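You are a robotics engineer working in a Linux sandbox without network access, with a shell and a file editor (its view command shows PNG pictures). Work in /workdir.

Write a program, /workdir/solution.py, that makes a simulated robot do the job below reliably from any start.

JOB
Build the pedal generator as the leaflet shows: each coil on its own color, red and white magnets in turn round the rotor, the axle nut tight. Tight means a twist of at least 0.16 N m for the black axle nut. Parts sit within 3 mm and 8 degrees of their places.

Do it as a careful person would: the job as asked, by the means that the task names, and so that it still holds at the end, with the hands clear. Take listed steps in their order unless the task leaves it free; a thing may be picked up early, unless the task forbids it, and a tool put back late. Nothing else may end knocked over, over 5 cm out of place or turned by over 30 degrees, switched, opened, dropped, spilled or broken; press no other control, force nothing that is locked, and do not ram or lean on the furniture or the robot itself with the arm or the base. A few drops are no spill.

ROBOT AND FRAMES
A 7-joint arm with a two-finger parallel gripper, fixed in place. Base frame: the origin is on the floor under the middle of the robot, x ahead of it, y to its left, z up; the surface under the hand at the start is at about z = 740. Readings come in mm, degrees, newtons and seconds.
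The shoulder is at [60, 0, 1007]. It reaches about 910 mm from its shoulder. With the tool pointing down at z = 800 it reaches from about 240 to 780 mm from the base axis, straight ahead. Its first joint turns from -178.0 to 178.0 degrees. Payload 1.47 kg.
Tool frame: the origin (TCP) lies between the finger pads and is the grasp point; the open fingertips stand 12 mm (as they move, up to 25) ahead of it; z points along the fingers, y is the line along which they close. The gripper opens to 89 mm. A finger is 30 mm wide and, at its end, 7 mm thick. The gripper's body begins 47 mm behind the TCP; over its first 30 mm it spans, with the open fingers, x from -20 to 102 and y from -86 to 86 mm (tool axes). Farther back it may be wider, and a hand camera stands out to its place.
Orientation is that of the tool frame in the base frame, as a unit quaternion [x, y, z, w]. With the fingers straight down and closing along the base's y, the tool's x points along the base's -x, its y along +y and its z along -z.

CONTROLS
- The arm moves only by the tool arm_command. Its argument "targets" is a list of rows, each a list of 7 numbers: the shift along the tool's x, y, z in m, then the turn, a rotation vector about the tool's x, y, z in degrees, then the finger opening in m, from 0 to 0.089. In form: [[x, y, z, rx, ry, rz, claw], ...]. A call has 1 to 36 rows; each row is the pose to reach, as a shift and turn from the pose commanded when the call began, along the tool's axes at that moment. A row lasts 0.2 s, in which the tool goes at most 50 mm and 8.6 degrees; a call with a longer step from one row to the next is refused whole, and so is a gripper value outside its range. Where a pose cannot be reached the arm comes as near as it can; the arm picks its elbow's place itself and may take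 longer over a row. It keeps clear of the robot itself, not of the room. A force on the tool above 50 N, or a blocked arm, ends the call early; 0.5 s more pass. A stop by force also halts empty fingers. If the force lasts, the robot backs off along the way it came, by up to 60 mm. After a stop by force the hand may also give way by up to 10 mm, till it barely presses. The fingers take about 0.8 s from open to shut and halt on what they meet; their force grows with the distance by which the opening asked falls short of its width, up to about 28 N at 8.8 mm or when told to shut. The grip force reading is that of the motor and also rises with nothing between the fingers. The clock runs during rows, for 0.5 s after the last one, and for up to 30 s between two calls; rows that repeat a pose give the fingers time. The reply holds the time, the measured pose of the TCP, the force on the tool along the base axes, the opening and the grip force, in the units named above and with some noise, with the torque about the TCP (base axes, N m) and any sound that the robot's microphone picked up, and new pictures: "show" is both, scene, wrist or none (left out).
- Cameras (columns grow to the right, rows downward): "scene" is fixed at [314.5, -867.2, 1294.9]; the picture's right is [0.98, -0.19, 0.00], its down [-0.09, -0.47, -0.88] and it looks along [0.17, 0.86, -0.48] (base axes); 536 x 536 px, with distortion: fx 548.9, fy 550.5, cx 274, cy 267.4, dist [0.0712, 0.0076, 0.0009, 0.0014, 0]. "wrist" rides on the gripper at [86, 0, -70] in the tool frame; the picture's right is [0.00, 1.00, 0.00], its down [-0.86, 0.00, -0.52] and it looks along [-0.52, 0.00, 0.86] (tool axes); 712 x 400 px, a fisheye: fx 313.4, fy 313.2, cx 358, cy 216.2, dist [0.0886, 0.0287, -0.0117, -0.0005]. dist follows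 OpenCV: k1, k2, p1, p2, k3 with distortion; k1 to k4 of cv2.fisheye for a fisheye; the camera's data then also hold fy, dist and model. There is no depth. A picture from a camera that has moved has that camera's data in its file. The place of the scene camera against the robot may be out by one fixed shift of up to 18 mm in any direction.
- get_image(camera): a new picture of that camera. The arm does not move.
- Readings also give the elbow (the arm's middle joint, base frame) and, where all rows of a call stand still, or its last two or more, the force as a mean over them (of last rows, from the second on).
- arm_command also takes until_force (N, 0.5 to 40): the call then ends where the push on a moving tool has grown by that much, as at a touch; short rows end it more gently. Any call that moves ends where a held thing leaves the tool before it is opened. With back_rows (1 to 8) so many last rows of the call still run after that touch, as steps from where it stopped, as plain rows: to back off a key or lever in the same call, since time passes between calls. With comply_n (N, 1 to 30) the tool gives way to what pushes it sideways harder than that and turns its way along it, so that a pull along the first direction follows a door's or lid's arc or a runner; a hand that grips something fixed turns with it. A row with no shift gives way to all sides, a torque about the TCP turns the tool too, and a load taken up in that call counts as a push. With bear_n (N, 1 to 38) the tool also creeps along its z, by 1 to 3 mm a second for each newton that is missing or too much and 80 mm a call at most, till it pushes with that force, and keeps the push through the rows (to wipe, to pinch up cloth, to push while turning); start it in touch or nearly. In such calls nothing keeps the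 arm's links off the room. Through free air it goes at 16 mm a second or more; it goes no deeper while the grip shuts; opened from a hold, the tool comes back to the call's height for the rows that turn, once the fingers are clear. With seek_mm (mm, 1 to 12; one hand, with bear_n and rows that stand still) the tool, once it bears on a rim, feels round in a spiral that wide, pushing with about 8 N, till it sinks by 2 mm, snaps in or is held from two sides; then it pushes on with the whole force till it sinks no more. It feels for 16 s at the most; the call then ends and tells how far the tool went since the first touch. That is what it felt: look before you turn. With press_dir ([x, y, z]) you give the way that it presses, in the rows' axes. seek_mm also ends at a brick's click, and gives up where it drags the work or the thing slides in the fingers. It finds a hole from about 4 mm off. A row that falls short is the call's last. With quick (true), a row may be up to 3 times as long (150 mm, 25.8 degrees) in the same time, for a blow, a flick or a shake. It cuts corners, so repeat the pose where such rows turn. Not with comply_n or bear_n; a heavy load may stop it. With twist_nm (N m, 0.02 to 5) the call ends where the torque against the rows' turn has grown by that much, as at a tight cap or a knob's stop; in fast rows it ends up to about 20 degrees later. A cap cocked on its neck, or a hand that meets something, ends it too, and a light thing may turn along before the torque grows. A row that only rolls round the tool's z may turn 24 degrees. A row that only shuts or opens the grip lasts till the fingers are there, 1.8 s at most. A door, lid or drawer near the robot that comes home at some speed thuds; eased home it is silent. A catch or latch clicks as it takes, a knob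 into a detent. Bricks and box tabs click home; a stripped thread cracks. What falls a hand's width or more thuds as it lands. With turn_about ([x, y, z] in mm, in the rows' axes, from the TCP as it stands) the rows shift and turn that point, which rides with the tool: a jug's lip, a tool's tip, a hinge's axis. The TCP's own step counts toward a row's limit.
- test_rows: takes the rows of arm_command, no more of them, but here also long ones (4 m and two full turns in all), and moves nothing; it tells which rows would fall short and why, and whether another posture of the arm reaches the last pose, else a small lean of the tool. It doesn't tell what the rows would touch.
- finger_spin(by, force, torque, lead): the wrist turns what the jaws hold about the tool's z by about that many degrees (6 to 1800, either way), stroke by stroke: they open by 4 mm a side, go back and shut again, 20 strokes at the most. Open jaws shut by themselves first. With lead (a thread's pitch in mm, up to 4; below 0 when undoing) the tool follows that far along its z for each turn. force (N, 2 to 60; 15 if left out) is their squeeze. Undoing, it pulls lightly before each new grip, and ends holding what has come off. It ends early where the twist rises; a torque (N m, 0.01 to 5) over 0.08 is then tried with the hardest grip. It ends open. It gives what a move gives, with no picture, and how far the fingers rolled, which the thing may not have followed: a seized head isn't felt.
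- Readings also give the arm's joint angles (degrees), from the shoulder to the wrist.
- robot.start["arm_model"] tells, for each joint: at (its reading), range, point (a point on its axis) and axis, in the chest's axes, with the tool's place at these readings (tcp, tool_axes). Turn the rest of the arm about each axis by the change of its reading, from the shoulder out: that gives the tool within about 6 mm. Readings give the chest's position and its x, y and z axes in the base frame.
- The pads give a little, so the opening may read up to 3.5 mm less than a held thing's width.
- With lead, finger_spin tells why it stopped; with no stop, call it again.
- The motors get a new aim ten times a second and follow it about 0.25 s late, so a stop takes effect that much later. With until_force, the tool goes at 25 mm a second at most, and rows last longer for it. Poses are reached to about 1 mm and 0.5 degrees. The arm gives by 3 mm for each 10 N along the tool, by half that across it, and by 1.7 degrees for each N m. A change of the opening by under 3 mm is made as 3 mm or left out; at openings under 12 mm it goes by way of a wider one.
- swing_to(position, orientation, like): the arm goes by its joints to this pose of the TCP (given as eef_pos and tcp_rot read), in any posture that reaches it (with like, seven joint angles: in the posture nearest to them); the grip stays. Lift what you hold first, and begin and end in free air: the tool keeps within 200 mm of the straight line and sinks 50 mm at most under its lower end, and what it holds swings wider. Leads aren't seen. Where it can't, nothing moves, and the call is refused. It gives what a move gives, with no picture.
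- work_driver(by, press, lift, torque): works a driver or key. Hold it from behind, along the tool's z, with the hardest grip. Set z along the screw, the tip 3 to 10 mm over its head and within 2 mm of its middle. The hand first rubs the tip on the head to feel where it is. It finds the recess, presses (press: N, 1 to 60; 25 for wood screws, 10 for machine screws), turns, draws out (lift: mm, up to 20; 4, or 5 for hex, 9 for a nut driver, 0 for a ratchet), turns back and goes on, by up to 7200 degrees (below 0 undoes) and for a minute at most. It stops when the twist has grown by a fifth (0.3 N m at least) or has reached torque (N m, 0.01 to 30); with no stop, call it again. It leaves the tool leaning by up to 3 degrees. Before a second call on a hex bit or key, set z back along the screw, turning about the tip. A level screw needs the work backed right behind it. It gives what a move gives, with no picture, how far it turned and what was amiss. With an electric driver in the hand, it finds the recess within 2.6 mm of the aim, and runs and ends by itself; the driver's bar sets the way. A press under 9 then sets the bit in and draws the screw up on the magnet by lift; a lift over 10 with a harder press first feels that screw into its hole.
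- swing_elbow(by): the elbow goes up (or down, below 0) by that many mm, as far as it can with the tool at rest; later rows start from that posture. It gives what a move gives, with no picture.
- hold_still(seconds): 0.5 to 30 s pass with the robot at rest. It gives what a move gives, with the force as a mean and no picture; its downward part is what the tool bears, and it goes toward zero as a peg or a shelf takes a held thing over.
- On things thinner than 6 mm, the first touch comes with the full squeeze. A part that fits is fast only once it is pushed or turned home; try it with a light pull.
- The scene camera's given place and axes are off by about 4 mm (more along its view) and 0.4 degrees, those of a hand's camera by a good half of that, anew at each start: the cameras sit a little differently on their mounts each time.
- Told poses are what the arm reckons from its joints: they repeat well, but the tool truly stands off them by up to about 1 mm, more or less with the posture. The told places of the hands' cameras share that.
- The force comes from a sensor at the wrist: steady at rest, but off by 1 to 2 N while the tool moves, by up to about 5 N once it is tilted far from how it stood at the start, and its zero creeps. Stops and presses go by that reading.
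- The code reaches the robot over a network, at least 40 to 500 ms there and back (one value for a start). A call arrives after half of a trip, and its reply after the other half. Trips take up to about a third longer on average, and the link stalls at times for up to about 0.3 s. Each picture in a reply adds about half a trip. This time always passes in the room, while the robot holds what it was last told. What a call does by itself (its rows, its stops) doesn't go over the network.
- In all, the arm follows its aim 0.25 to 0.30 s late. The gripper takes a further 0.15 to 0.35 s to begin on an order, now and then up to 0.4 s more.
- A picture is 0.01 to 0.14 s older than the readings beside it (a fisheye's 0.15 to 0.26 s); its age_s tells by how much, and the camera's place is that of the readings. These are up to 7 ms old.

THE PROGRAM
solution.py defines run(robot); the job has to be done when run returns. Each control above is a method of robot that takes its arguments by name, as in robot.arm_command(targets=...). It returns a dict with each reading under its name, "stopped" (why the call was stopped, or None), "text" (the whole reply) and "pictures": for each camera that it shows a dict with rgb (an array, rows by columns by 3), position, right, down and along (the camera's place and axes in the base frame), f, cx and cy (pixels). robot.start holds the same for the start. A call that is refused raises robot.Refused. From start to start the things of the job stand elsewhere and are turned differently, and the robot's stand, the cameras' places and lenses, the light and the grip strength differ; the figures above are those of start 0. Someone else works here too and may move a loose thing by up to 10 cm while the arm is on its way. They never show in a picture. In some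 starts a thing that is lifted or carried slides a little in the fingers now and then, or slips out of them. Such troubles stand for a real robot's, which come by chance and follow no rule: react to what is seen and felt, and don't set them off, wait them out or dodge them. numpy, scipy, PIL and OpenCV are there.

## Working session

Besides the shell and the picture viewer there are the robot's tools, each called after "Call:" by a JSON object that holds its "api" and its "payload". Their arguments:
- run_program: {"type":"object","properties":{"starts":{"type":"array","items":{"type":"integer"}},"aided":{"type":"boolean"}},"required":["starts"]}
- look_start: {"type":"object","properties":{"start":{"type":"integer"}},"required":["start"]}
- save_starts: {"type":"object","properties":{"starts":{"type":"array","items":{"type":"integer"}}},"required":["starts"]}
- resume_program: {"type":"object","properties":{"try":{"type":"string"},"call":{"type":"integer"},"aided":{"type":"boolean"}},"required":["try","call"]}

Start 0 reads:
time_s: 0.0
eef_pos: [321.2, -283.4, 1092.7]
tcp_rot: [0.0, 1.0, 0.0, 0.0]
wrist_force: [-0.4, 0.0, 0.0]
ft_torque: [0.0, -0.07, 0.0]
gripper_width: 88.7
gripper_force: 0.0
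joint angles: [-47.5, -17.9, 0.1, 114.4, 0.0, 83.4, 132.7]
elbow: [32.8, 29.0, 1301.9]
chest position: [0.0, -0.0, 1007.1]
chest axes: [[1.0, 0.0, 0.0], [0.0, 1.0, 0.0], [0.0, 0.0, 1.0]]
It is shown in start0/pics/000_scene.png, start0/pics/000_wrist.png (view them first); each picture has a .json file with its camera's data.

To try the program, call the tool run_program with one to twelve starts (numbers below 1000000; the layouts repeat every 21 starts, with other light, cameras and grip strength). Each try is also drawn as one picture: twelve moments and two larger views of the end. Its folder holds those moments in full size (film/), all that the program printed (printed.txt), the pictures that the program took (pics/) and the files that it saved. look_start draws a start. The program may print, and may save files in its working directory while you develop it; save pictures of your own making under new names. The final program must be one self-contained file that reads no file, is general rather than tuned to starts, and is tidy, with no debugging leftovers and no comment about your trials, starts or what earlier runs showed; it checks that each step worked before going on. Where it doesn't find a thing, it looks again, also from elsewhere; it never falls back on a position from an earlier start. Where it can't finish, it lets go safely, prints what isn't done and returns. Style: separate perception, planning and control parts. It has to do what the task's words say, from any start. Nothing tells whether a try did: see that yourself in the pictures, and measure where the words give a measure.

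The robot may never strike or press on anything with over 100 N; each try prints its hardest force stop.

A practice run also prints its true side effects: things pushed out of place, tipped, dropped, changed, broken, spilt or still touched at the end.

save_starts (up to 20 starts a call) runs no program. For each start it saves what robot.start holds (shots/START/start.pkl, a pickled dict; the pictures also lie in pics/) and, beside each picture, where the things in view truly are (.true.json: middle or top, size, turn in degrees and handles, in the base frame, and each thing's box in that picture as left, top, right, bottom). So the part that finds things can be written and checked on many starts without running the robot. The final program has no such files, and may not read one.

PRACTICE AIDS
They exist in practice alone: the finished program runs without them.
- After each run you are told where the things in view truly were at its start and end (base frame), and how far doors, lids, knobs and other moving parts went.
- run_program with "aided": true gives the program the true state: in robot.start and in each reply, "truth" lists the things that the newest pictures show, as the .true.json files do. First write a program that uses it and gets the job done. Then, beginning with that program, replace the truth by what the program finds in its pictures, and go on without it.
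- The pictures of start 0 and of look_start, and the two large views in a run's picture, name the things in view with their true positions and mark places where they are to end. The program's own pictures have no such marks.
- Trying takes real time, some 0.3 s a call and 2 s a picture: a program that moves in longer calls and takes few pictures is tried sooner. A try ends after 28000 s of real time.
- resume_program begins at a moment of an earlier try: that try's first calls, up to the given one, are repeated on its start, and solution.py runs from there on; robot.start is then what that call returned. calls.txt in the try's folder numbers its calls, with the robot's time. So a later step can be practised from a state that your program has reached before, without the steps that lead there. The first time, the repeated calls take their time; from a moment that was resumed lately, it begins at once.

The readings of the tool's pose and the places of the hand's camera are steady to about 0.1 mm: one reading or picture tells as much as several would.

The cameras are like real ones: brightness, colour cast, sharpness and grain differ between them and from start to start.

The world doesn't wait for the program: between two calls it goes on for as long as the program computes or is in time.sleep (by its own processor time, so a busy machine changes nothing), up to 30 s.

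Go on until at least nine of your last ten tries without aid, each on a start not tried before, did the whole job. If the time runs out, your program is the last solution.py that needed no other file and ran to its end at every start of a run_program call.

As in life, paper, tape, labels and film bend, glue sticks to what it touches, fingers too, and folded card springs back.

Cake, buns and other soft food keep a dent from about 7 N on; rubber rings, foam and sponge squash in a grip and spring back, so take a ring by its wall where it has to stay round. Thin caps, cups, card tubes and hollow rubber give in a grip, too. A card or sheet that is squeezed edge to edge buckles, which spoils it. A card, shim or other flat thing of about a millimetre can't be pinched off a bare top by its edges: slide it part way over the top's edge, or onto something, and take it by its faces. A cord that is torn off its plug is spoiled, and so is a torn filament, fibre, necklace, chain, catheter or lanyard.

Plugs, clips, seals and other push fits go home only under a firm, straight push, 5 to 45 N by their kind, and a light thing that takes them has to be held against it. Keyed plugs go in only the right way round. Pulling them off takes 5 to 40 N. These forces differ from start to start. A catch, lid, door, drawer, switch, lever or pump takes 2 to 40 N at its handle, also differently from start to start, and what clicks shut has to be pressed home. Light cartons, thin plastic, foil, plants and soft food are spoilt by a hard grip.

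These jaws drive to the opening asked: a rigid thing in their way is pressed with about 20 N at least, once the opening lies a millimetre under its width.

```bash
cd /workdir; ls -laR . | head -50; cat start0/pics/*.json; nproc; free -g; python3 -V
```

```text
.:
total 16
drwxr-xr-x  4 agent agent 4096 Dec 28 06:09 .
drwxr-xr-x 22 root  root  4096 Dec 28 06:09 ..
drwxr-xr-x  2 agent agent 4096 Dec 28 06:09 pics
drwxr-xr-x  3 agent agent 4096 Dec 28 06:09 start0

./pics:
total 8
drwxr-xr-x 2 agent agent 4096 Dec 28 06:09 .
drwxr-xr-x 4 agent agent 4096 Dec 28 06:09 ..

./start0:
total 12
drwxr-xr-x 3 agent agent 4096 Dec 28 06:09 .
drwxr-xr-x 4 agent agent 4096 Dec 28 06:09 ..
drwxr-xr-x 2 agent agent 4096 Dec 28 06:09 pics

./start0/pics:
total 872
drwxr-xr-x 2 agent agent   4096 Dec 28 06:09 .
drwxr-xr-x 3 agent agent   4096 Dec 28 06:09 ..
-rw-r--r-- 1 agent agent    272 Jan  1  1970 000_scene.json
-rw-r--r-- 1 agent agent 476587 Jan  1  1970 000_scene.png
-rw-r--r-- 1 agent agent    272 Jan  1  1970 000_wrist.json
-rw-r--r-- 1 agent agent 396089 Jan  1  1970 000_wrist.png
{"position": [314.5, -867.2, 1294.9], "right": [0.9815, -0.1915, 0.0], "down": [-0.0919, -0.4709, -0.8774], "along": [0.168, 0.8611, -0.4798], "f": 548.9, "cx": 274.0, "cy": 267.4, "fy": 550.5, "dist": [0.0712, 0.0076, 0.0009, 0.0014, 0], "model": "radial", "age_s": 0.09}{"position": [234.9, -282.8, 1163.6], "right": [-0.0008, 1.0, -0.0003], "down": [0.8563, 0.0008, 0.5166], "along": [0.5165, 0.0001, -0.8563], "f": 313.4, "cx": 358.0, "cy": 216.2, "fy": 313.2, "dist": [0.0886, 0.0287, -0.0117, -0.0005], "model": "fisheye", "age_s": 0.202}2
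               total        used        free      shared  buff/cache   available
Mem:               3           0           3           0           0           3
Swap:              0           0           0
Python 3.13.15
```

View /workdir/start0/pics/000_scene.png

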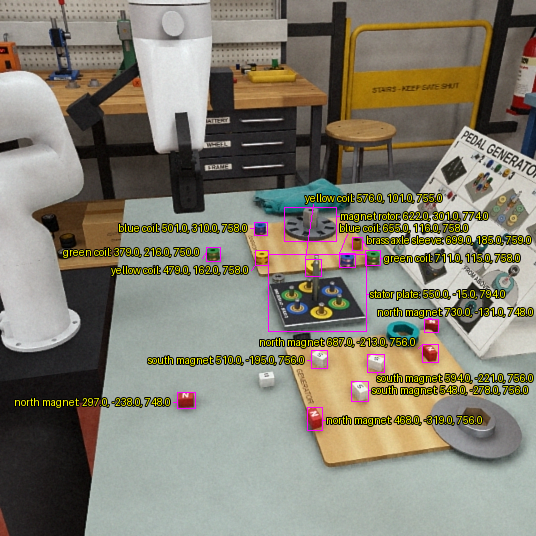

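View /workdir/start0/pics/000_wrist.png

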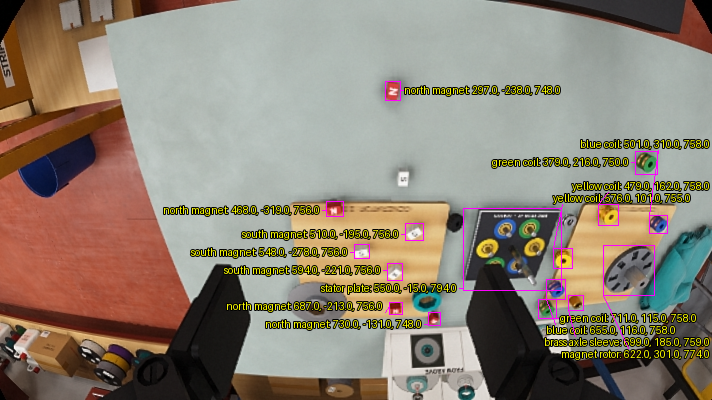

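Call:
{"api": "save_starts", "payload": {"starts": [0,1,2,3,4,5,6,7,8,9,10,11,12,13,14,15,16,17,18,19]}}

```text
shots/0: start.pkl, pics/000_scene.true.json, pics/000_wrist.true.json
shots/1: start.pkl, pics/000_scene.true.json, pics/000_wrist.true.json
shots/2: start.pkl, pics/000_scene.true.json, pics/000_wrist.true.json
shots/3: start.pkl, pics/000_scene.true.json, pics/000_wrist.true.json
shots/4: start.pkl, pics/000_scene.true.json, pics/000_wrist.true.json
shots/5: start.pkl, pics/000_scene.true.json, pics/000_wrist.true.json
shots/6: start.pkl, pics/000_scene.true.json, pics/000_wrist.true.json
shots/7: start.pkl, pics/000_scene.true.json, pics/000_wrist.true.json
shots/8: start.pkl, pics/000_scene.true.json, pics/000_wrist.true.json
shots/9: start.pkl, pics/000_scene.true.json, pics/000_wrist.true.json
shots/10: start.pkl, pics/000_scene.true.json, pics/000_wrist.true.json
shots/11: start.pkl, pics/000_scene.true.json, pics/000_wrist.true.json
shots/12: start.pkl, pics/000_scene.true.json, pics/000_wrist.true.json
shots/13: start.pkl, pics/000_scene.true.json, pics/000_wrist.true.json
shots/14: start.pkl, pics/000_scene.true.json, pics/000_wrist.true.json
shots/15: start.pkl, pics/000_scene.true.json, pics/000_wrist.true.json
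shots/16: start.pkl, pics/000_scene.true.json, pics/000_wrist.true.json
shots/17: start.pkl, pics/000_scene.true.json, pics/000_wrist.true.json
shots/18: start.pkl, pics/000_scene.true.json, pics/000_wrist.true.json
shots/19: start.pkl, pics/000_scene.true.json, pics/000_wrist.true.json
```

```bash
cd /workdir; ls -R shots | head -30; ls pics | head; cat shots/0/*.true.json 2>/dev/null| head -c 6000
```

```text
shots:
0
1
10
11
12
13
14
15
16
17
18
19
2
3
4
5
6
7
8
9

shots/0:
pics
start.pkl

shots/0/pics:
000_scene.json
000_scene.png
000_scene.true.json
```

```bash
cd /workdir; cat shots/0/pics/000_scene.true.json; echo; cat shots/0/pics/000_wrist.true.json; echo; python3 -c "
import pickle
d=pickle.load(open('shots/0/start.pkl','rb'))
for k,v in d.items():
    if k=='pictures':
        for c,p in v.items(): print(c,{a:(b if a!='rgb' else b.shape) for a,b in p.items()})
    else: print(k,v)
"; python3 -c "import cv2,scipy,numpy;print(cv2.__version__,scipy.__version__,numpy.__version__)"; pip list 2>/dev/null
```

```text
{"time_s": 0.0, "things": [{"name": "stator plate", "centre": [550.0, -15.0, 794.0], "size": [150.0, 150.0, 108.0], "yaw": -90.0, "tilt": 0, "foot_top_z": [740.0, 847.0], "box": [268, 254, 366, 331]}, {"name": "yellow coil", "centre": [576.0, 101.0, 755.0], "size": [30.0, 30.0, 20.0], "yaw": 142.0, "tilt": 24, "foot_top_z": [738.0, 773.0], "box": [305, 259, 321, 276]}, {"name": "green coil", "centre": [711.0, 115.0, 758.0], "size": [30.0, 30.0, 20.0], "yaw": -125.0, "tilt": 0, "foot_top_z": [748.0, 768.0], "box": [365, 250, 380, 265]}, {"name": "blue coil", "centre": [655.0, 116.0, 758.0], "size": [30.0, 30.0, 20.0], "yaw": 38.0, "tilt": 0, "foot_top_z": [748.0, 768.0], "box": [339, 253, 355, 267]}, {"name": "yellow coil", "centre": [479.0, 162.0, 758.0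], "size": [30.0, 30.0, 20.0], "yaw": -123.0, "tilt": 0, "foot_top_z": [748.0, 768.0], "box": [255, 250, 268, 265]}, {"name": "green coil", "centre": [379.0, 216.0, 750.0], "size": [30.0, 30.0, 20.0], "yaw": 32.0, "tilt": 0, "foot_top_z": [740.0, 760.0], "box": [206, 247, 220, 261]}, {"name": "blue coil", "centre": [501.0, 310.0, 758.0], "size": [30.0, 30.0, 20.0], "yaw": -90.0, "tilt": 0, "foot_top_z": [748.0, 768.0], "box": [254, 222, 267, 235]}, {"name": "brass axle sleeve", "centre": [699.0, 185.0, 759.0], "size": [22.0, 22.0, 22.0], "yaw": 103.0, "tilt": 0, "foot_top_z": [748.0, 769.0], "box": [352, 237, 362, 250]}, {"name": "magnet rotor", "centre": [622.0, 301.0, 774.0], "size": [124.0, 124.0, 51.0], "yaw": -118.0, "tilt": 0, "foot_top_z": [748.0, 799.0], "box": [284, 207, 336, 241]}, {"name": "north magnet", "centre": [687.0, -213.0, 756.0], "size": [22.0, 14.0, 17.0], "yaw": 96.0, "tilt": 0, "foot_top_z": [748.0, 765.0], "box": [422, 344, 438, 362]}, {"name": "south magnet", "centre": [548.0, -278.0, 756.0], "size": [22.0, 14.0, 17.0], "yaw": 105.0, "tilt": 0, "foot_top_z": [748.0, 765.0], "box": [351, 381, 368, 401]}, {"name": "north magnet", "centre": [730.0, -131.0, 748.0], "size": [22.0, 14.0, 17.0], "yaw": 157.0, "tilt": 0, "foot_top_z": [740.0, 757.0], "box": [424, 319, 438, 332]}, {"name": "south magnet", "centre": [594.0, -221.0, 756.0], "size": [22.0, 14.0, 17.0], "yaw": 140.0, "tilt": 0, "foot_top_z": [748.0, 765.0], "box": [367, 354, 384, 372]}, {"name": "north magnet", "centre": [468.0, -319.0, 756.0], "size": [22.0, 14.0, 17.0], "yaw": 99.0, "tilt": 0, "foot_top_z": [748.0, 765.0], "box": [307, 407, 322, 430]}, {"name": "south magnet", "centre": [510.0, -195.0, 756.0], "size": [22.0, 14.0, 17.0], "yaw": 127.0, "tilt": 0, "foot_top_z": [748.0, 765.0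], "box": [311, 350, 327, 368]}, {"name": "north magnet", "centre": [297.0, -238.0, 748.0], "size": [22.0, 14.0, 17.0], "yaw": -7.0, "tilt": 0, "foot_top_z": [740.0, 757.0], "box": [177, 392, 195, 408]}]}
{"time_s": 0.0, "things": [{"name": "stator plate", "centre": [550.0, -15.0, 794.0], "size": [150.0, 150.0, 108.0], "yaw": -90.0, "tilt": 0, "foot_top_z": [740.0, 847.0], "box": [463, 208, 561, 290]}, {"name": "yellow coil", "centre": [576.0, 101.0, 755.0], "size": [30.0, 30.0, 20.0], "yaw": 142.0, "tilt": 24, "foot_top_z": [738.0, 773.0], "box": [553, 248, 572, 268]}, {"name": "green coil", "centre": [711.0, 115.0, 758.0], "size": [30.0, 30.0, 20.0], "yaw": -125.0, "tilt": 0, "foot_top_z": [748.0, 768.0], "box": [538, 299, 556, 318]}, {"name": "blue coil", "centre": [655.0, 116.0, 758.0], "size": [30.0, 30.0, 20.0], "yaw": 38.0, "tilt": 0, "foot_top_z": [748.0, 768.0], "box": [546, 279, 565, 299]}, {"name": "yellow coil", "centre": [479.0, 162.0, 758.0], "size": [30.0, 30.0, 20.0], "yaw": -123.0, "tilt": 0, "foot_top_z": [748.0, 768.0], "box": [598, 204, 618, 225]}, {"name": "green coil", "centre": [379.0, 216.0, 750.0], "size": [30.0, 30.0, 20.0], "yaw": 32.0, "tilt": 0, "foot_top_z": [740.0, 760.0], "box": [635, 151, 657, 174]}, {"name": "blue coil", "centre": [501.0, 310.0, 758.0], "size": [30.0, 30.0, 20.0], "yaw": -90.0, "tilt": 0, "foot_top_z": [748.0, 768.0], "box": [649, 215, 667, 233]}, {"name": "brass axle sleeve", "centre": [699.0, 185.0, 759.0], "size": [22.0, 22.0, 22.0], "yaw": 103.0, "tilt": 0, "foot_top_z": [748.0, 769.0], "box": [568, 295, 583, 310]}, {"name": "magnet rotor", "centre": [622.0, 301.0, 774.0], "size": [124.0, 124.0, 51.0], "yaw": -118.0, "tilt": 0, "foot_top_z": [748.0, 799.0], "box": [603, 245, 654, 295]}, {"name": "north magnet", "centre":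 [687.0, -213.0, 756.0], "size": [22.0, 14.0, 17.0], "yaw": 96.0, "tilt": 0, "foot_top_z": [748.0, 765.0], "box": [389, 302, 402, 314]}, {"name": "south magnet", "centre": [548.0, -278.0, 756.0], "size": [22.0, 14.0, 17.0], "yaw": 105.0, "tilt": 0, "foot_top_z": [748.0, 765.0], "box": [354, 244, 369, 258]}, {"name": "north magnet", "centre": [730.0, -131.0, 748.0], "size": [22.0, 14.0, 17.0], "yaw": 157.0, "tilt": 0, "foot_top_z": [740.0, 757.0], "box": [428, 312, 440, 325]}, {"name": "south magnet", "centre": [594.0, -221.0, 756.0], "size": [22.0, 14.0, 17.0], "yaw": 140.0, "tilt": 0, "foot_top_z": [748.0, 765.0], "box": [387, 263, 402, 280]}, {"name": "north magnet", "centre": [468.0, -319.0, 756.0], "size": [22.0, 14.0, 17.0], "yaw": 99.0, "tilt": 0, "foot_top_z": [748.0, 765.0], "box": [326, 201, 343, 216]}, {"name": "south magnet", "centre": [510.0, -195.0, 756.0], "size": [22.0, 14.0, 17.0], "yaw": 127.0, "tilt": 0, "foot_top_z": [748.0, 765.0], "box": [405, 223, 423, 240]}, {"name": "north magnet", "centre": [297.0, -238.0, 748.0], "size": [22.0, 14.0, 17.0], "yaw": -7.0, "tilt": 0, "foot_top_z": [740.0, 757.0], "box": [385, 81, 400, 100]}]}
stopped None
text time_s: 0.0
eef_pos: [321.2, -283.4, 1092.7]
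tcp_rot: [0.0, 1.0, 0.0, 0.0]
wrist_force: [-0.4, 0.0, 0.0]
ft_torque: [0.0, -0.07, 0.0]
gripper_width: 88.7
gripper_force: 0.0
joint angles: [-47.5, -17.9, 0.1, 114.4, 0.0, 83.4, 132.7]
elbow: [32.8, 29.0, 1301.9]
chest position: [0.0, -0.0, 1007.1]
chest axes: [[1.0, 0.0, 0.0], [0.0, 1.0, 0.0], [0.0, 0.0, 1.0]]
time_s 0.0
eef_pos [321.2, -283.4, 1092.7]
tcp_rot [0.0, 1.0, 0.0, 0.0]
wrist_force [-0.4, 0.0, 0.0]
ft_torque [0.0, -0.07, 0.0]
gripper_width 88.7
gripper_force 0.0
joint angles [-47.5, -17.9, 0.1, 114.4, 0.0, 83.4, 132.7]
elbow [32.8, 29.0, 1301.9]
chest position [0.0, -0.0, 1007.1]
chest axes [[1.0, 0.0, 0.0], [0.0, 1.0, 0.0], [0.0, 0.0, 1.0]]
scene {'position': array([ 314.5, -867.2, 1294.9]), 'right': array([ 0.9815, -0.1915,  0.    ]), 'down': array([-0.0919, -0.4709, -0.8774]), 'along': array([ 0.168 ,  0.8611, -0.4798]), 'f': 548.9, 'cx': 274.0, 'cy': 267.4, 'fy': 550.5, 'dist': array([0.0712, 0.0076, 0.0009, 0.0014, 0.    ]), 'model': 'radial', 'age_s': 0.09, 'rgb': (536, 536, 3)}
wrist {'position': array([ 234.9, -282.8, 1163.6]), 'right': array([-8.e-04,  1.e+00, -3.e-04]), 'down': array([8.563e-01, 8.000e-04, 5.166e-01]), 'along': array([ 5.165e-01,  1.000e-04, -8.563e-01]), 'f': 313.4, 'cx': 358.0, 'cy': 216.2, 'fy': 313.2, 'dist': array([ 0.0886,  0.0287, -0.0117, -0.0005]), 'model': 'fisheye', 'age_s': 0.202, 'rgb': (400, 712, 3)}
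arm_model {'at': [-47.47, -17.85, 0.12, 114.44, 0.02, 83.44, 132.67], 'range': [[-175.0, 175.0], [-116.0, 118.0], [-175.0, 175.0], [-3.0, 181.0], [-175.0, 175.0], [-95.0, 178.0], [-175.0, 175.0]], 'point': [[60.0, 0.0, 0.0], [60.0, 0.0, 0.0], [-0.7, 66.2, 278.9], [33.1, 29.4, 295.0], [269.7, -227.4, 332.7], [269.7, -227.4, 332.7], [321.1, -283.2, 235.6]], 'axis': [[0.0, 0.0, 1.0], [0.7369, 0.676, 0.0], [-0.2072, 0.2259, 0.9519], [0.7356, 0.6775, -0.0006], [0.6729, -0.7307, -0.1148], [0.7356, 0.6774, -0.0004], [-0.0007, 0.0002, -1.0]], 'slides': [False, False, False, False, False, False, False], 'tcp': [321.0, -283.2, 85.8], 'tool_axes': [[-1.0, 0.0004, 0.0007], [0.0004, 1.0, 0.0002], [-0.0007, 0.0002, -1.0]]}
4.12.0 1.16.1 2.3.5
```

```bash
cd /workdir; python3 -c "
import cv2
a=cv2.imread('shots/0/pics/000_scene.png')
cv2.imwrite('/tmp/a.png',cv2.resize(a[110:490,156:536],None,fx=3,fy=3,interpolation=cv2.INTER_CUBIC))
"
```

```text
(no output)
```

View /tmp/a.png

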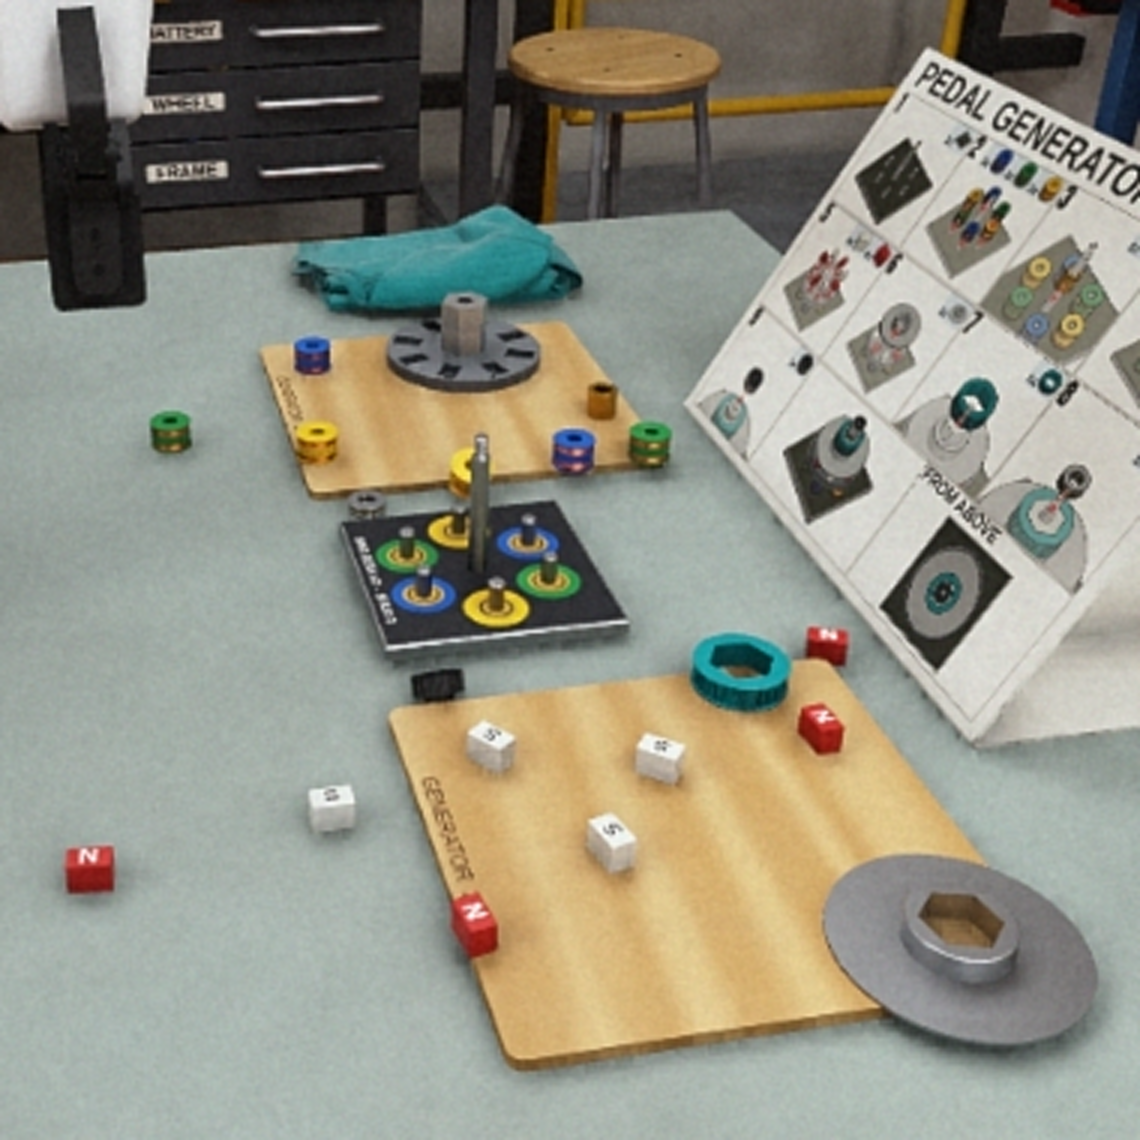

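```bash
cd /workdir; python3 -c "
import cv2,numpy as np
for k in range(0,20,10):
  ims=[cv2.imread(f'shots/{i}/pics/000_wrist.png') for i in range(k,k+10)]
  cv2.imwrite(f'/tmp/w{k}.png',np.vstack([np.hstack(ims[j:j+2]) for j in range(0,10,2)]))
ims=[cv2.resize(cv2.imread(f'shots/{i}/pics/000_scene.png'),(536,536)) for i in range(0,12)]
cv2.imwrite(f'/tmp/s.png',np.vstack([np.hstack(ims[j:j+4]) for j in range(0,12,4)]))
"
python3 - <<'E'
import json,pickle
for i in range(20):
    d=pickle.load(open(f'/workdir/shots/{i}/start.pkl','rb'))
    T={}
    for c in ('scene','wrist'):
        for t in json.load(open(f'/workdir/shots/{i}/pics/000_{c}.true.json'))['things']:
            T[(t['name'],tuple(t['centre']))]=t
    print(i,d['eef_pos'],d['pictures']['scene']['position'],d['pictures']['scene']['rgb'].shape,d['pictures']['wrist']['rgb'].shape,len(T))
    print('   ',[(t['name'],t['centre'],t['yaw'],t['tilt']) for t in T.values() if t['tilt'] or 'stator' in t['name']])
E
```

```text
0 [321.2, -283.4, 1092.7] [ 314.5 -867.2 1294.9] (536, 536, 3) (400, 712, 3) 16
    [('stator plate', [550.0, -15.0, 794.0], -90.0, 0), ('yellow coil', [576.0, 101.0, 755.0], 142.0, 24)]
1 [2.2, -392.9, 1121.4] [-235.6 -588.4 1628.8] (536, 536, 3) (400, 712, 3) 16
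    [('stator plate', [410.0, -415.0, 794.0], -139.0, 0), ('blue coil', [624.0, -471.0, 756.0], -119.0, 26)]
2 [304.5, -433.6, 1054.5] [   7.3 -299.2 2132.3] (536, 536, 3) (400, 712, 3) 16
    [('stator plate', [382.0, -392.0, 794.0], 53.0, 0), ('green coil', [654.0, -457.0, 755.0], -32.0, 22)]
3 [378.0, 70.6, 1088.4] [ 221.8 -543.8 1621.7] (536, 536, 3) (400, 712, 3) 16
    [('stator plate', [524.0, -1.0, 794.0], 99.0, 0), ('green coil', [539.0, 368.0, 755.0], -85.0, 24), ('south magnet', [471.0, -122.0, 747.0], -2.0, 90)]
4 [385.3, -68.0, 1084.3] [ 236.7 -679.8 1688.5] (536, 536, 3) (400, 712, 3) 16
    [('stator plate', [618.0, -173.0, 794.0], -88.0, 0), ('yellow coil', [566.0, -48.0, 755.0], 119.0, 25), ('south magnet', [544.0, -281.0, 751.0], -112.0, 90)]
5 [270.8, -303.4, 1044.6] [ 230.2 -907.4 1489. ] (536, 536, 3) (400, 712, 3) 16
    [('stator plate', [502.0, -115.0, 794.0], -83.0, 0), ('green coil', [723.0, 2.0, 755.0], -64.0, 23), ('blue coil', [469.0, 0.0, 755.0], 161.0, 22)]
6 [434.9, 64.2, 1048.8] [-233.3 -981.2 1725.7] (536, 536, 3) (400, 712, 3) 16
    [('stator plate', [550.0, -165.0, 794.0], -90.0, 0), ('yellow coil', [585.0, -51.0, 755.0], 145.0, 21), ('green coil', [454.0, 76.0, 755.0], -124.0, 20), ('blue coil', [499.0, 218.0, 755.0], 83.0, 25), ('brass axle sleeve', [746.0, 11.0, 751.0], 89.0, 90)]
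7 [463.2, 2.0, 1022.6] [-238.6 -984.4 1649.1] (536, 536, 3) (400, 712, 3) 16
    [('stator plate', [583.0, -76.0, 794.0], 158.0, 0), ('brass axle sleeve', [485.0, 36.0, 751.0], 4.0, 90)]
8 [389.5, -345.3, 993.9] [  -6.   354.8 1583.3] (536, 536, 3) (400, 712, 3) 16
    [('stator plate', [494.0, -120.0, 794.0], -40.0, 0), ('brass axle sleeve', [749.0, 61.0, 751.0], 85.0, 90), ('north magnet', [545.0, -509.0, 751.0], 132.0, 90)]
9 [280.7, -268.1, 1084.5] [ 240.6 -822.4 1610.7] (536, 536, 3) (400, 712, 3) 16
    [('stator plate', [532.0, -47.0, 794.0], -94.0, 0), ('blue coil', [731.0, 49.0, 754.0], 127.0, 19), ('yellow coil', [454.0, 113.0, 755.0], 119.0, 21), ('green coil', [453.0, 173.0, 754.0], -79.0, 20), ('north magnet', [543.0, -455.0, 747.0], 151.0, 90)]
10 [479.6, -113.9, 1037.2] [  -2.8 -786.3 1411.4] (536, 536, 3) (400, 712, 3) 16
    [('stator plate', [542.0, -73.0, 794.0], -88.0, 0), ('magnet rotor', [741.0, 273.0, 772.0], -96.0, 6), ('south magnet', [493.0, -204.0, 753.0], -47.0, 26)]
11 [472.9, 248.1, 1090.7] [  22.3 -925.2 1777.4] (536, 536, 3) (400, 712, 3) 16
    [('stator plate', [653.0, -66.0, 794.0], -90.0, 0), ('yellow coil', [727.0, 54.0, 756.0], 144.0, 31), ('magnet rotor', [792.0, 263.0, 772.0], -80.0, 6), ('north magnet', [618.0, -455.0, 753.0], -77.0, 40)]
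12 [-5.2, -471.4, 984.2] [ 247.8 -298.4 1813.6] (536, 536, 3) (400, 712, 3) 16
    [('stator plate', [427.0, -533.0, 794.0], -134.0, 0), ('yellow coil', [507.0, -432.0, 755.0], 84.0, 25), ('blue coil', [398.0, -325.0, 755.0], -28.0, 22), ('brass axle sleeve', [598.0, -534.0, 751.0], 7.0, 90), ('north magnet', [106.0, -756.0, 747.0], 114.0, 90)]
13 [532.1, -44.9, 1026.9] [ -45.  -588.3 1595.2] (536, 536, 3) (400, 712, 3) 16
    [('stator plate', [521.0, -51.0, 794.0], -76.0, 0), ('green coil', [735.0, 146.0, 755.0], -105.0, 21), ('magnet rotor', [735.0, 285.0, 773.0], 0.0, 7), ('south magnet', [448.0, -200.0, 747.0], 83.0, 90)]
14 [417.8, 198.4, 1067.7] [-130.8 -566.5 1442.1] (536, 536, 3) (400, 712, 3) 16
    [('stator plate', [528.0, 31.0, 794.0], 4.0, 0), ('brass axle sleeve', [662.0, 135.0, 751.0], 176.0, 90)]
15 [382.5, 261.1, 1073.9] [ 249.7 -644.1 1648.3] (536, 536, 3) (400, 712, 3) 16
    [('stator plate', [531.0, -64.0, 794.0], -88.0, 0), ('brass axle sleeve', [482.0, 35.0, 751.0], 3.0, 90), ('north magnet', [708.0, -171.0, 747.0], 29.0, 90), ('south magnet', [446.0, -192.0, 747.0], -109.0, 90)]
16 [391.6, -28.4, 1047.3] [  94.1 -595.7 1608.4] (536, 536, 3) (400, 712, 3) 16
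    [('stator plate', [530.0, -19.0, 794.0], -76.0, 0), ('yellow coil', [737.0, 161.0, 754.0], -89.0, 20), ('blue coil', [508.0, 366.0, 756.0], -32.0, 29)]
17 [326.1, -315.9, 1094.0] [  27.6  432.1 1969.3] (536, 536, 3) (400, 712, 3) 16
    [('stator plate', [528.0, -115.0, 794.0], -97.0, 0), ('blue coil', [697.0, -2.0, 754.0], -33.0, 19), ('south magnet', [582.0, -228.0, 752.0], 111.0, 23)]
18 [394.6, 359.3, 1066.9] [ -58.1 -811.8 1767.5] (536, 536, 3) (400, 712, 3) 16
    [('stator plate', [550.0, 35.0, 794.0], -90.0, 0), ('green coil', [471.0, 152.0, 755.0], 25.0, 25), ('north magnet', [443.0, -304.0, 751.0], 169.0, 90)]
19 [290.2, -360.5, 1013.6] [ 269.2 -282.4 1842. ] (536, 536, 3) (400, 712, 3) 16
    [('stator plate', [508.0, -19.0, 794.0], -168.0, 0), ('yellow coil', [589.0, 368.0, 755.0], 169.0, 26), ('blue coil', [463.0, 105.0, 755.0], 65.0, 23), ('magnet rotor', [733.0, 313.0, 773.0], 24.0, 7)]
```

View /tmp/s.png

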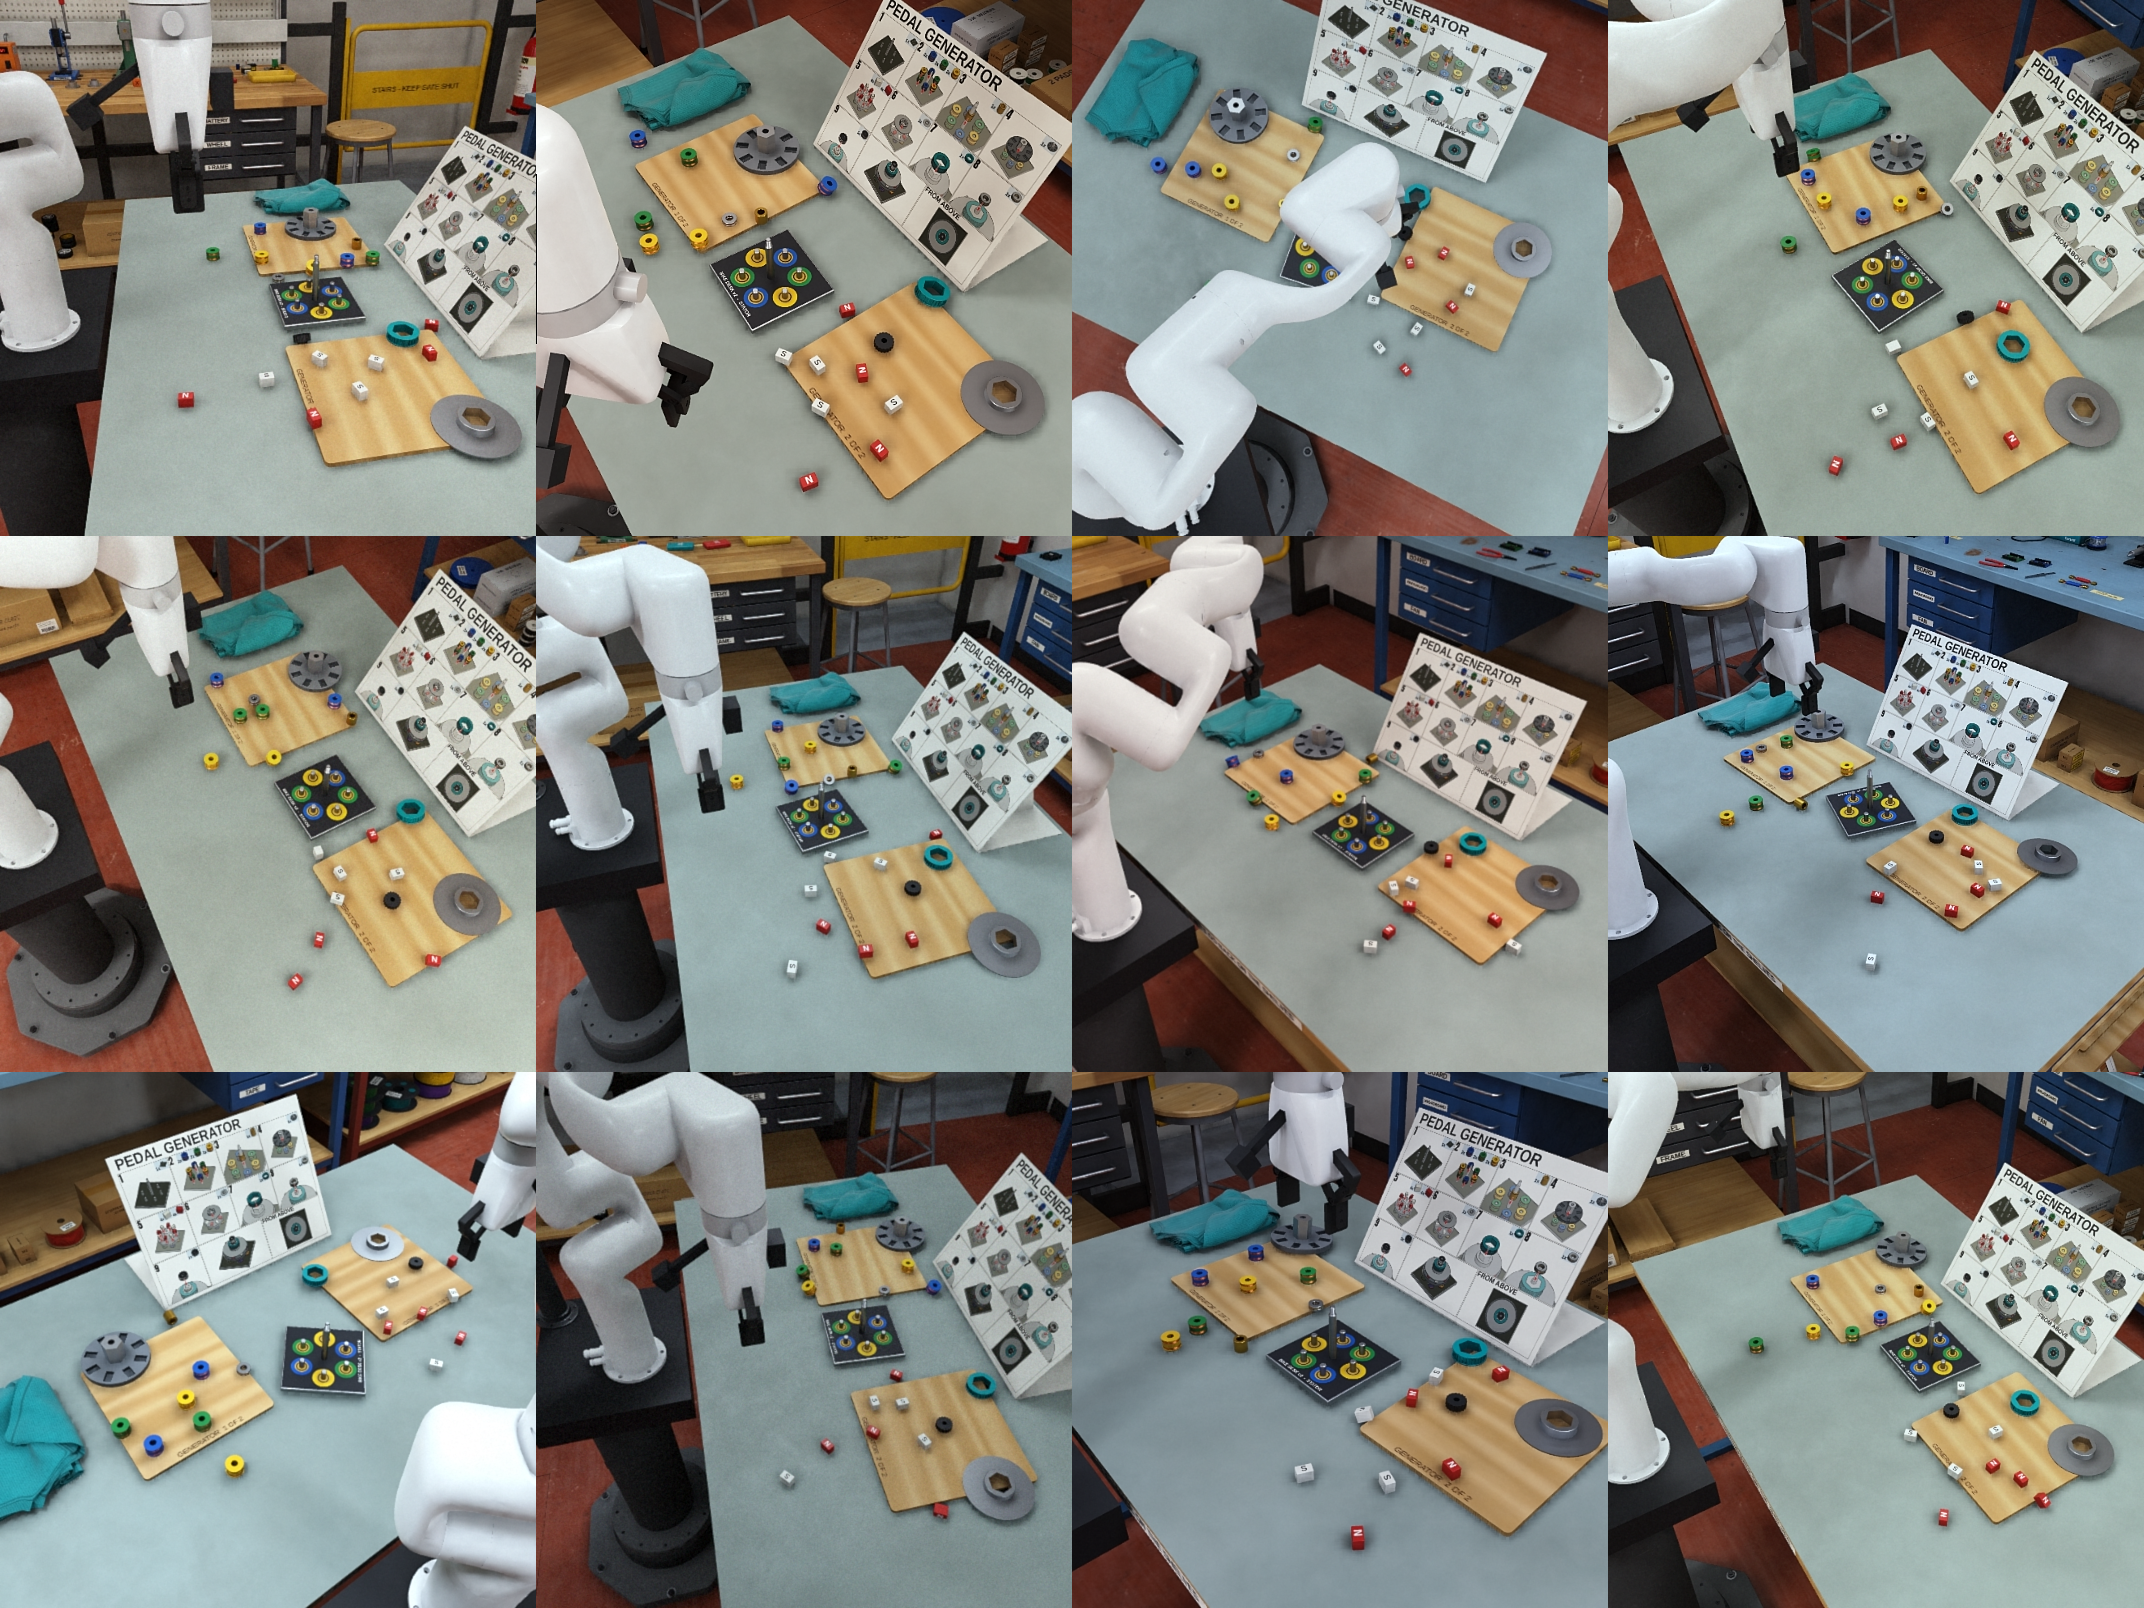

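View /tmp/w0.png

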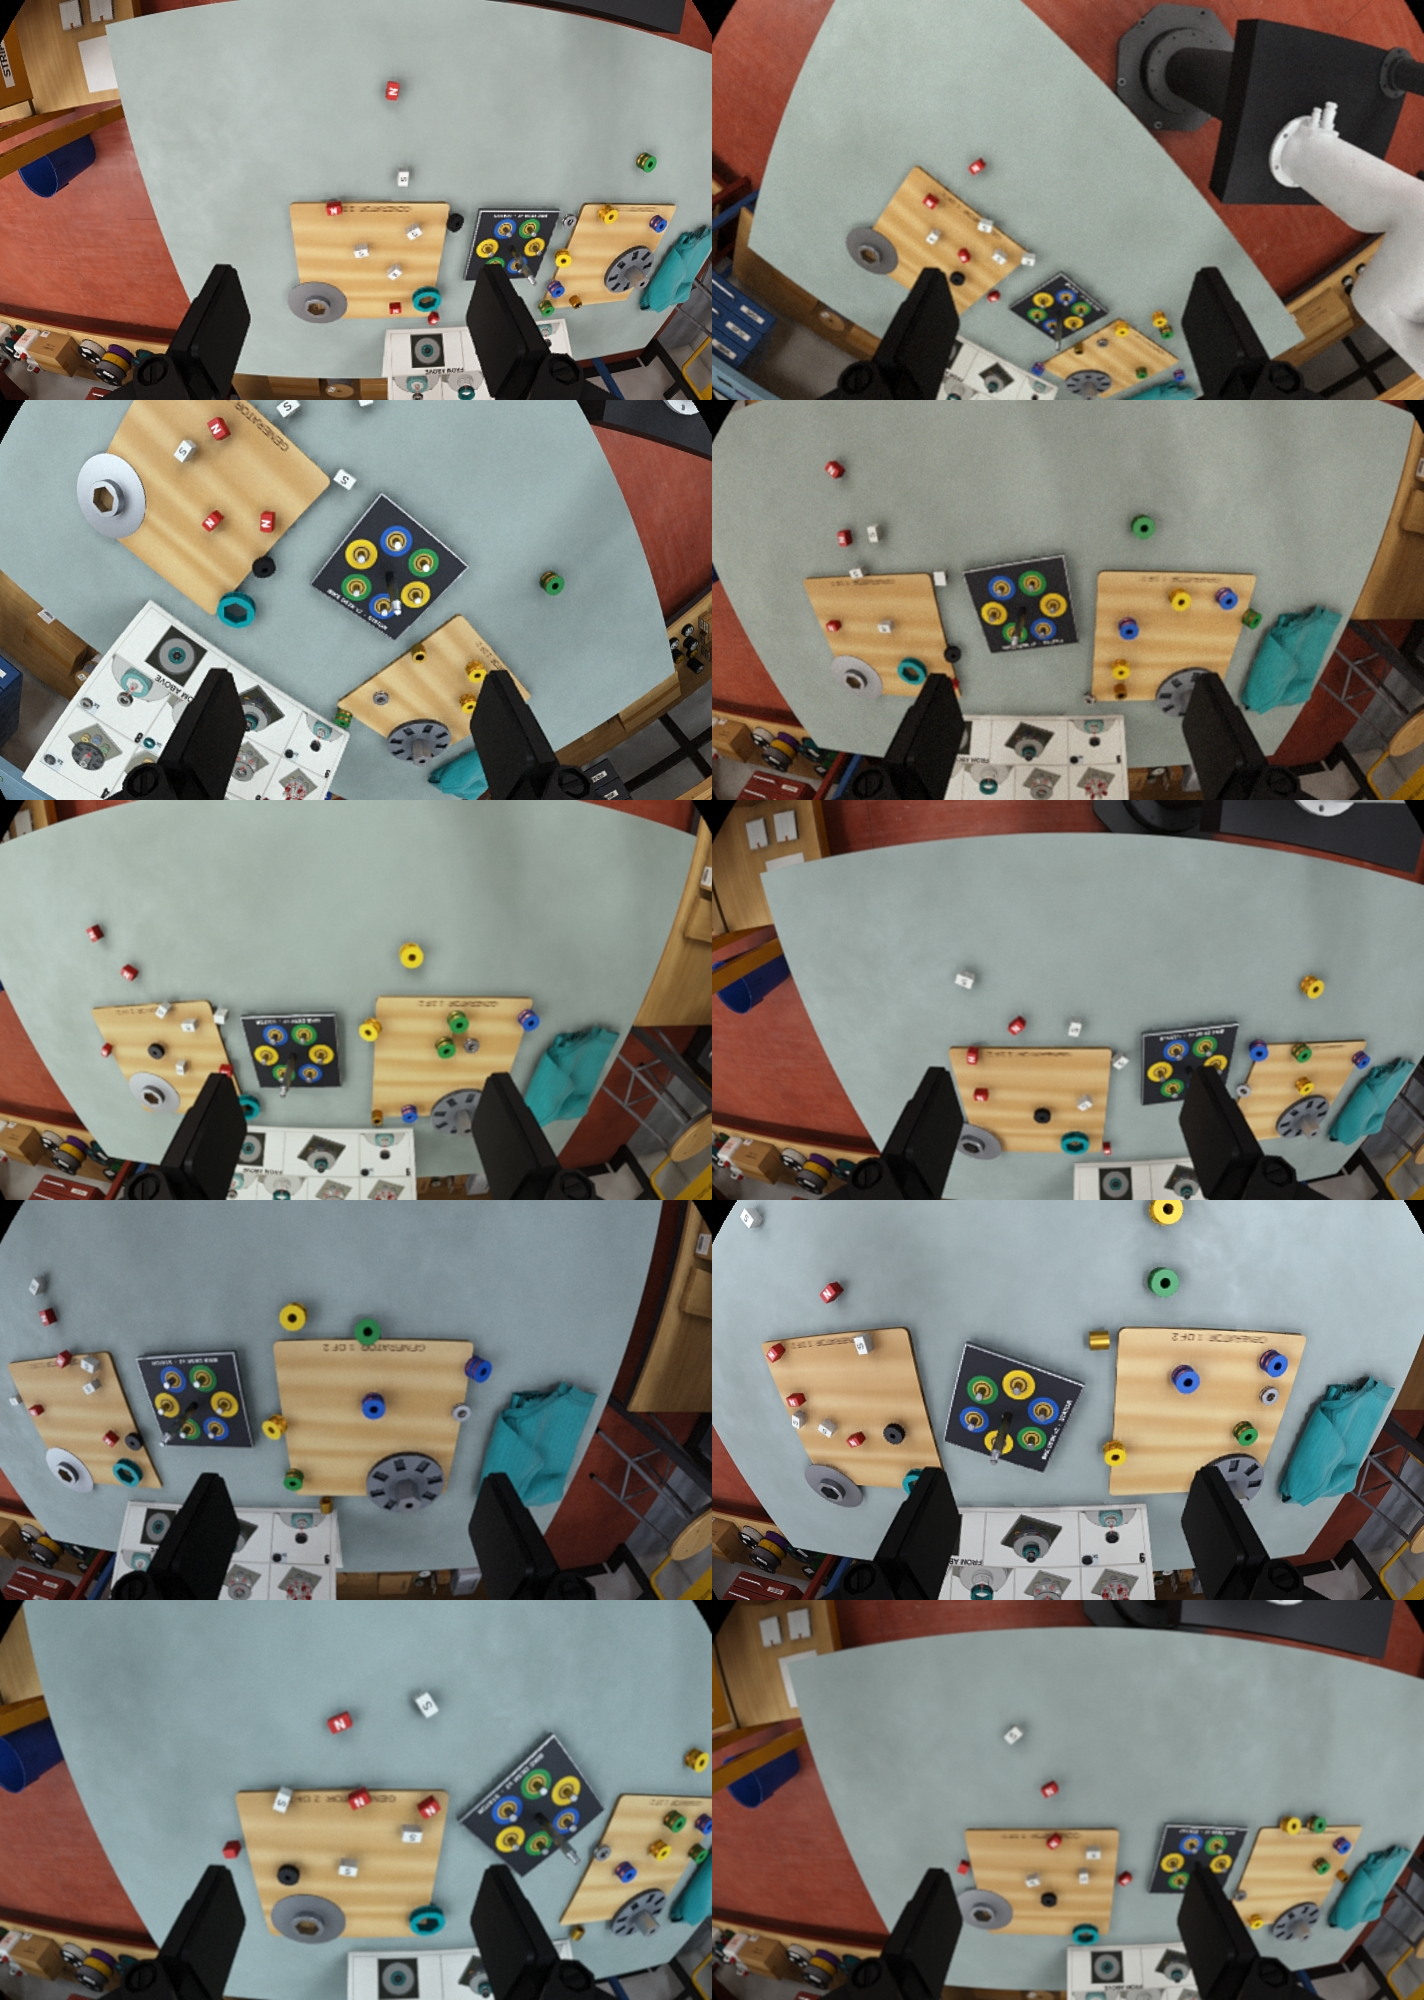

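Call:
{"api": "look_start", "payload": {"start": 7}}

```text
time_s: 0.0
eef_pos: [463.2, 2.0, 1022.6]
tcp_rot: [-0.001, 1.0, 0.0, 0.001]
wrist_force: [-0.1, 0.2, 0.0]
ft_torque: [-0.03, -0.03, 0.0]
gripper_width: 88.8
gripper_force: 0.2
joint angles: [84.9, 61.6, -119.1, 118.1, 51.0, 98.7, 136.1]
elbow: [127.1, 239.9, 1168.9]
chest position: [0.1, 0.1, 1007.0]
chest axes: [[1.0, 0.0, 0.0], [0.0, 1.0, 0.0], [0.0, 0.0, 1.0]]
pictures: runs/002_start7/pics/000_scene.png, runs/002_start7/pics/000_wrist.png
```

Call:
{"api": "save_starts", "payload": {"starts": [20,21,22,23,42]}}

```text
shots/20: start.pkl, pics/000_scene.true.json, pics/000_wrist.true.json
shots/21: start.pkl, pics/000_scene.true.json, pics/000_wrist.true.json
shots/22: start.pkl, pics/000_scene.true.json, pics/000_wrist.true.json
shots/23: start.pkl, pics/000_scene.true.json, pics/000_wrist.true.json
shots/42: start.pkl, pics/000_scene.true.json, pics/000_wrist.true.json
```

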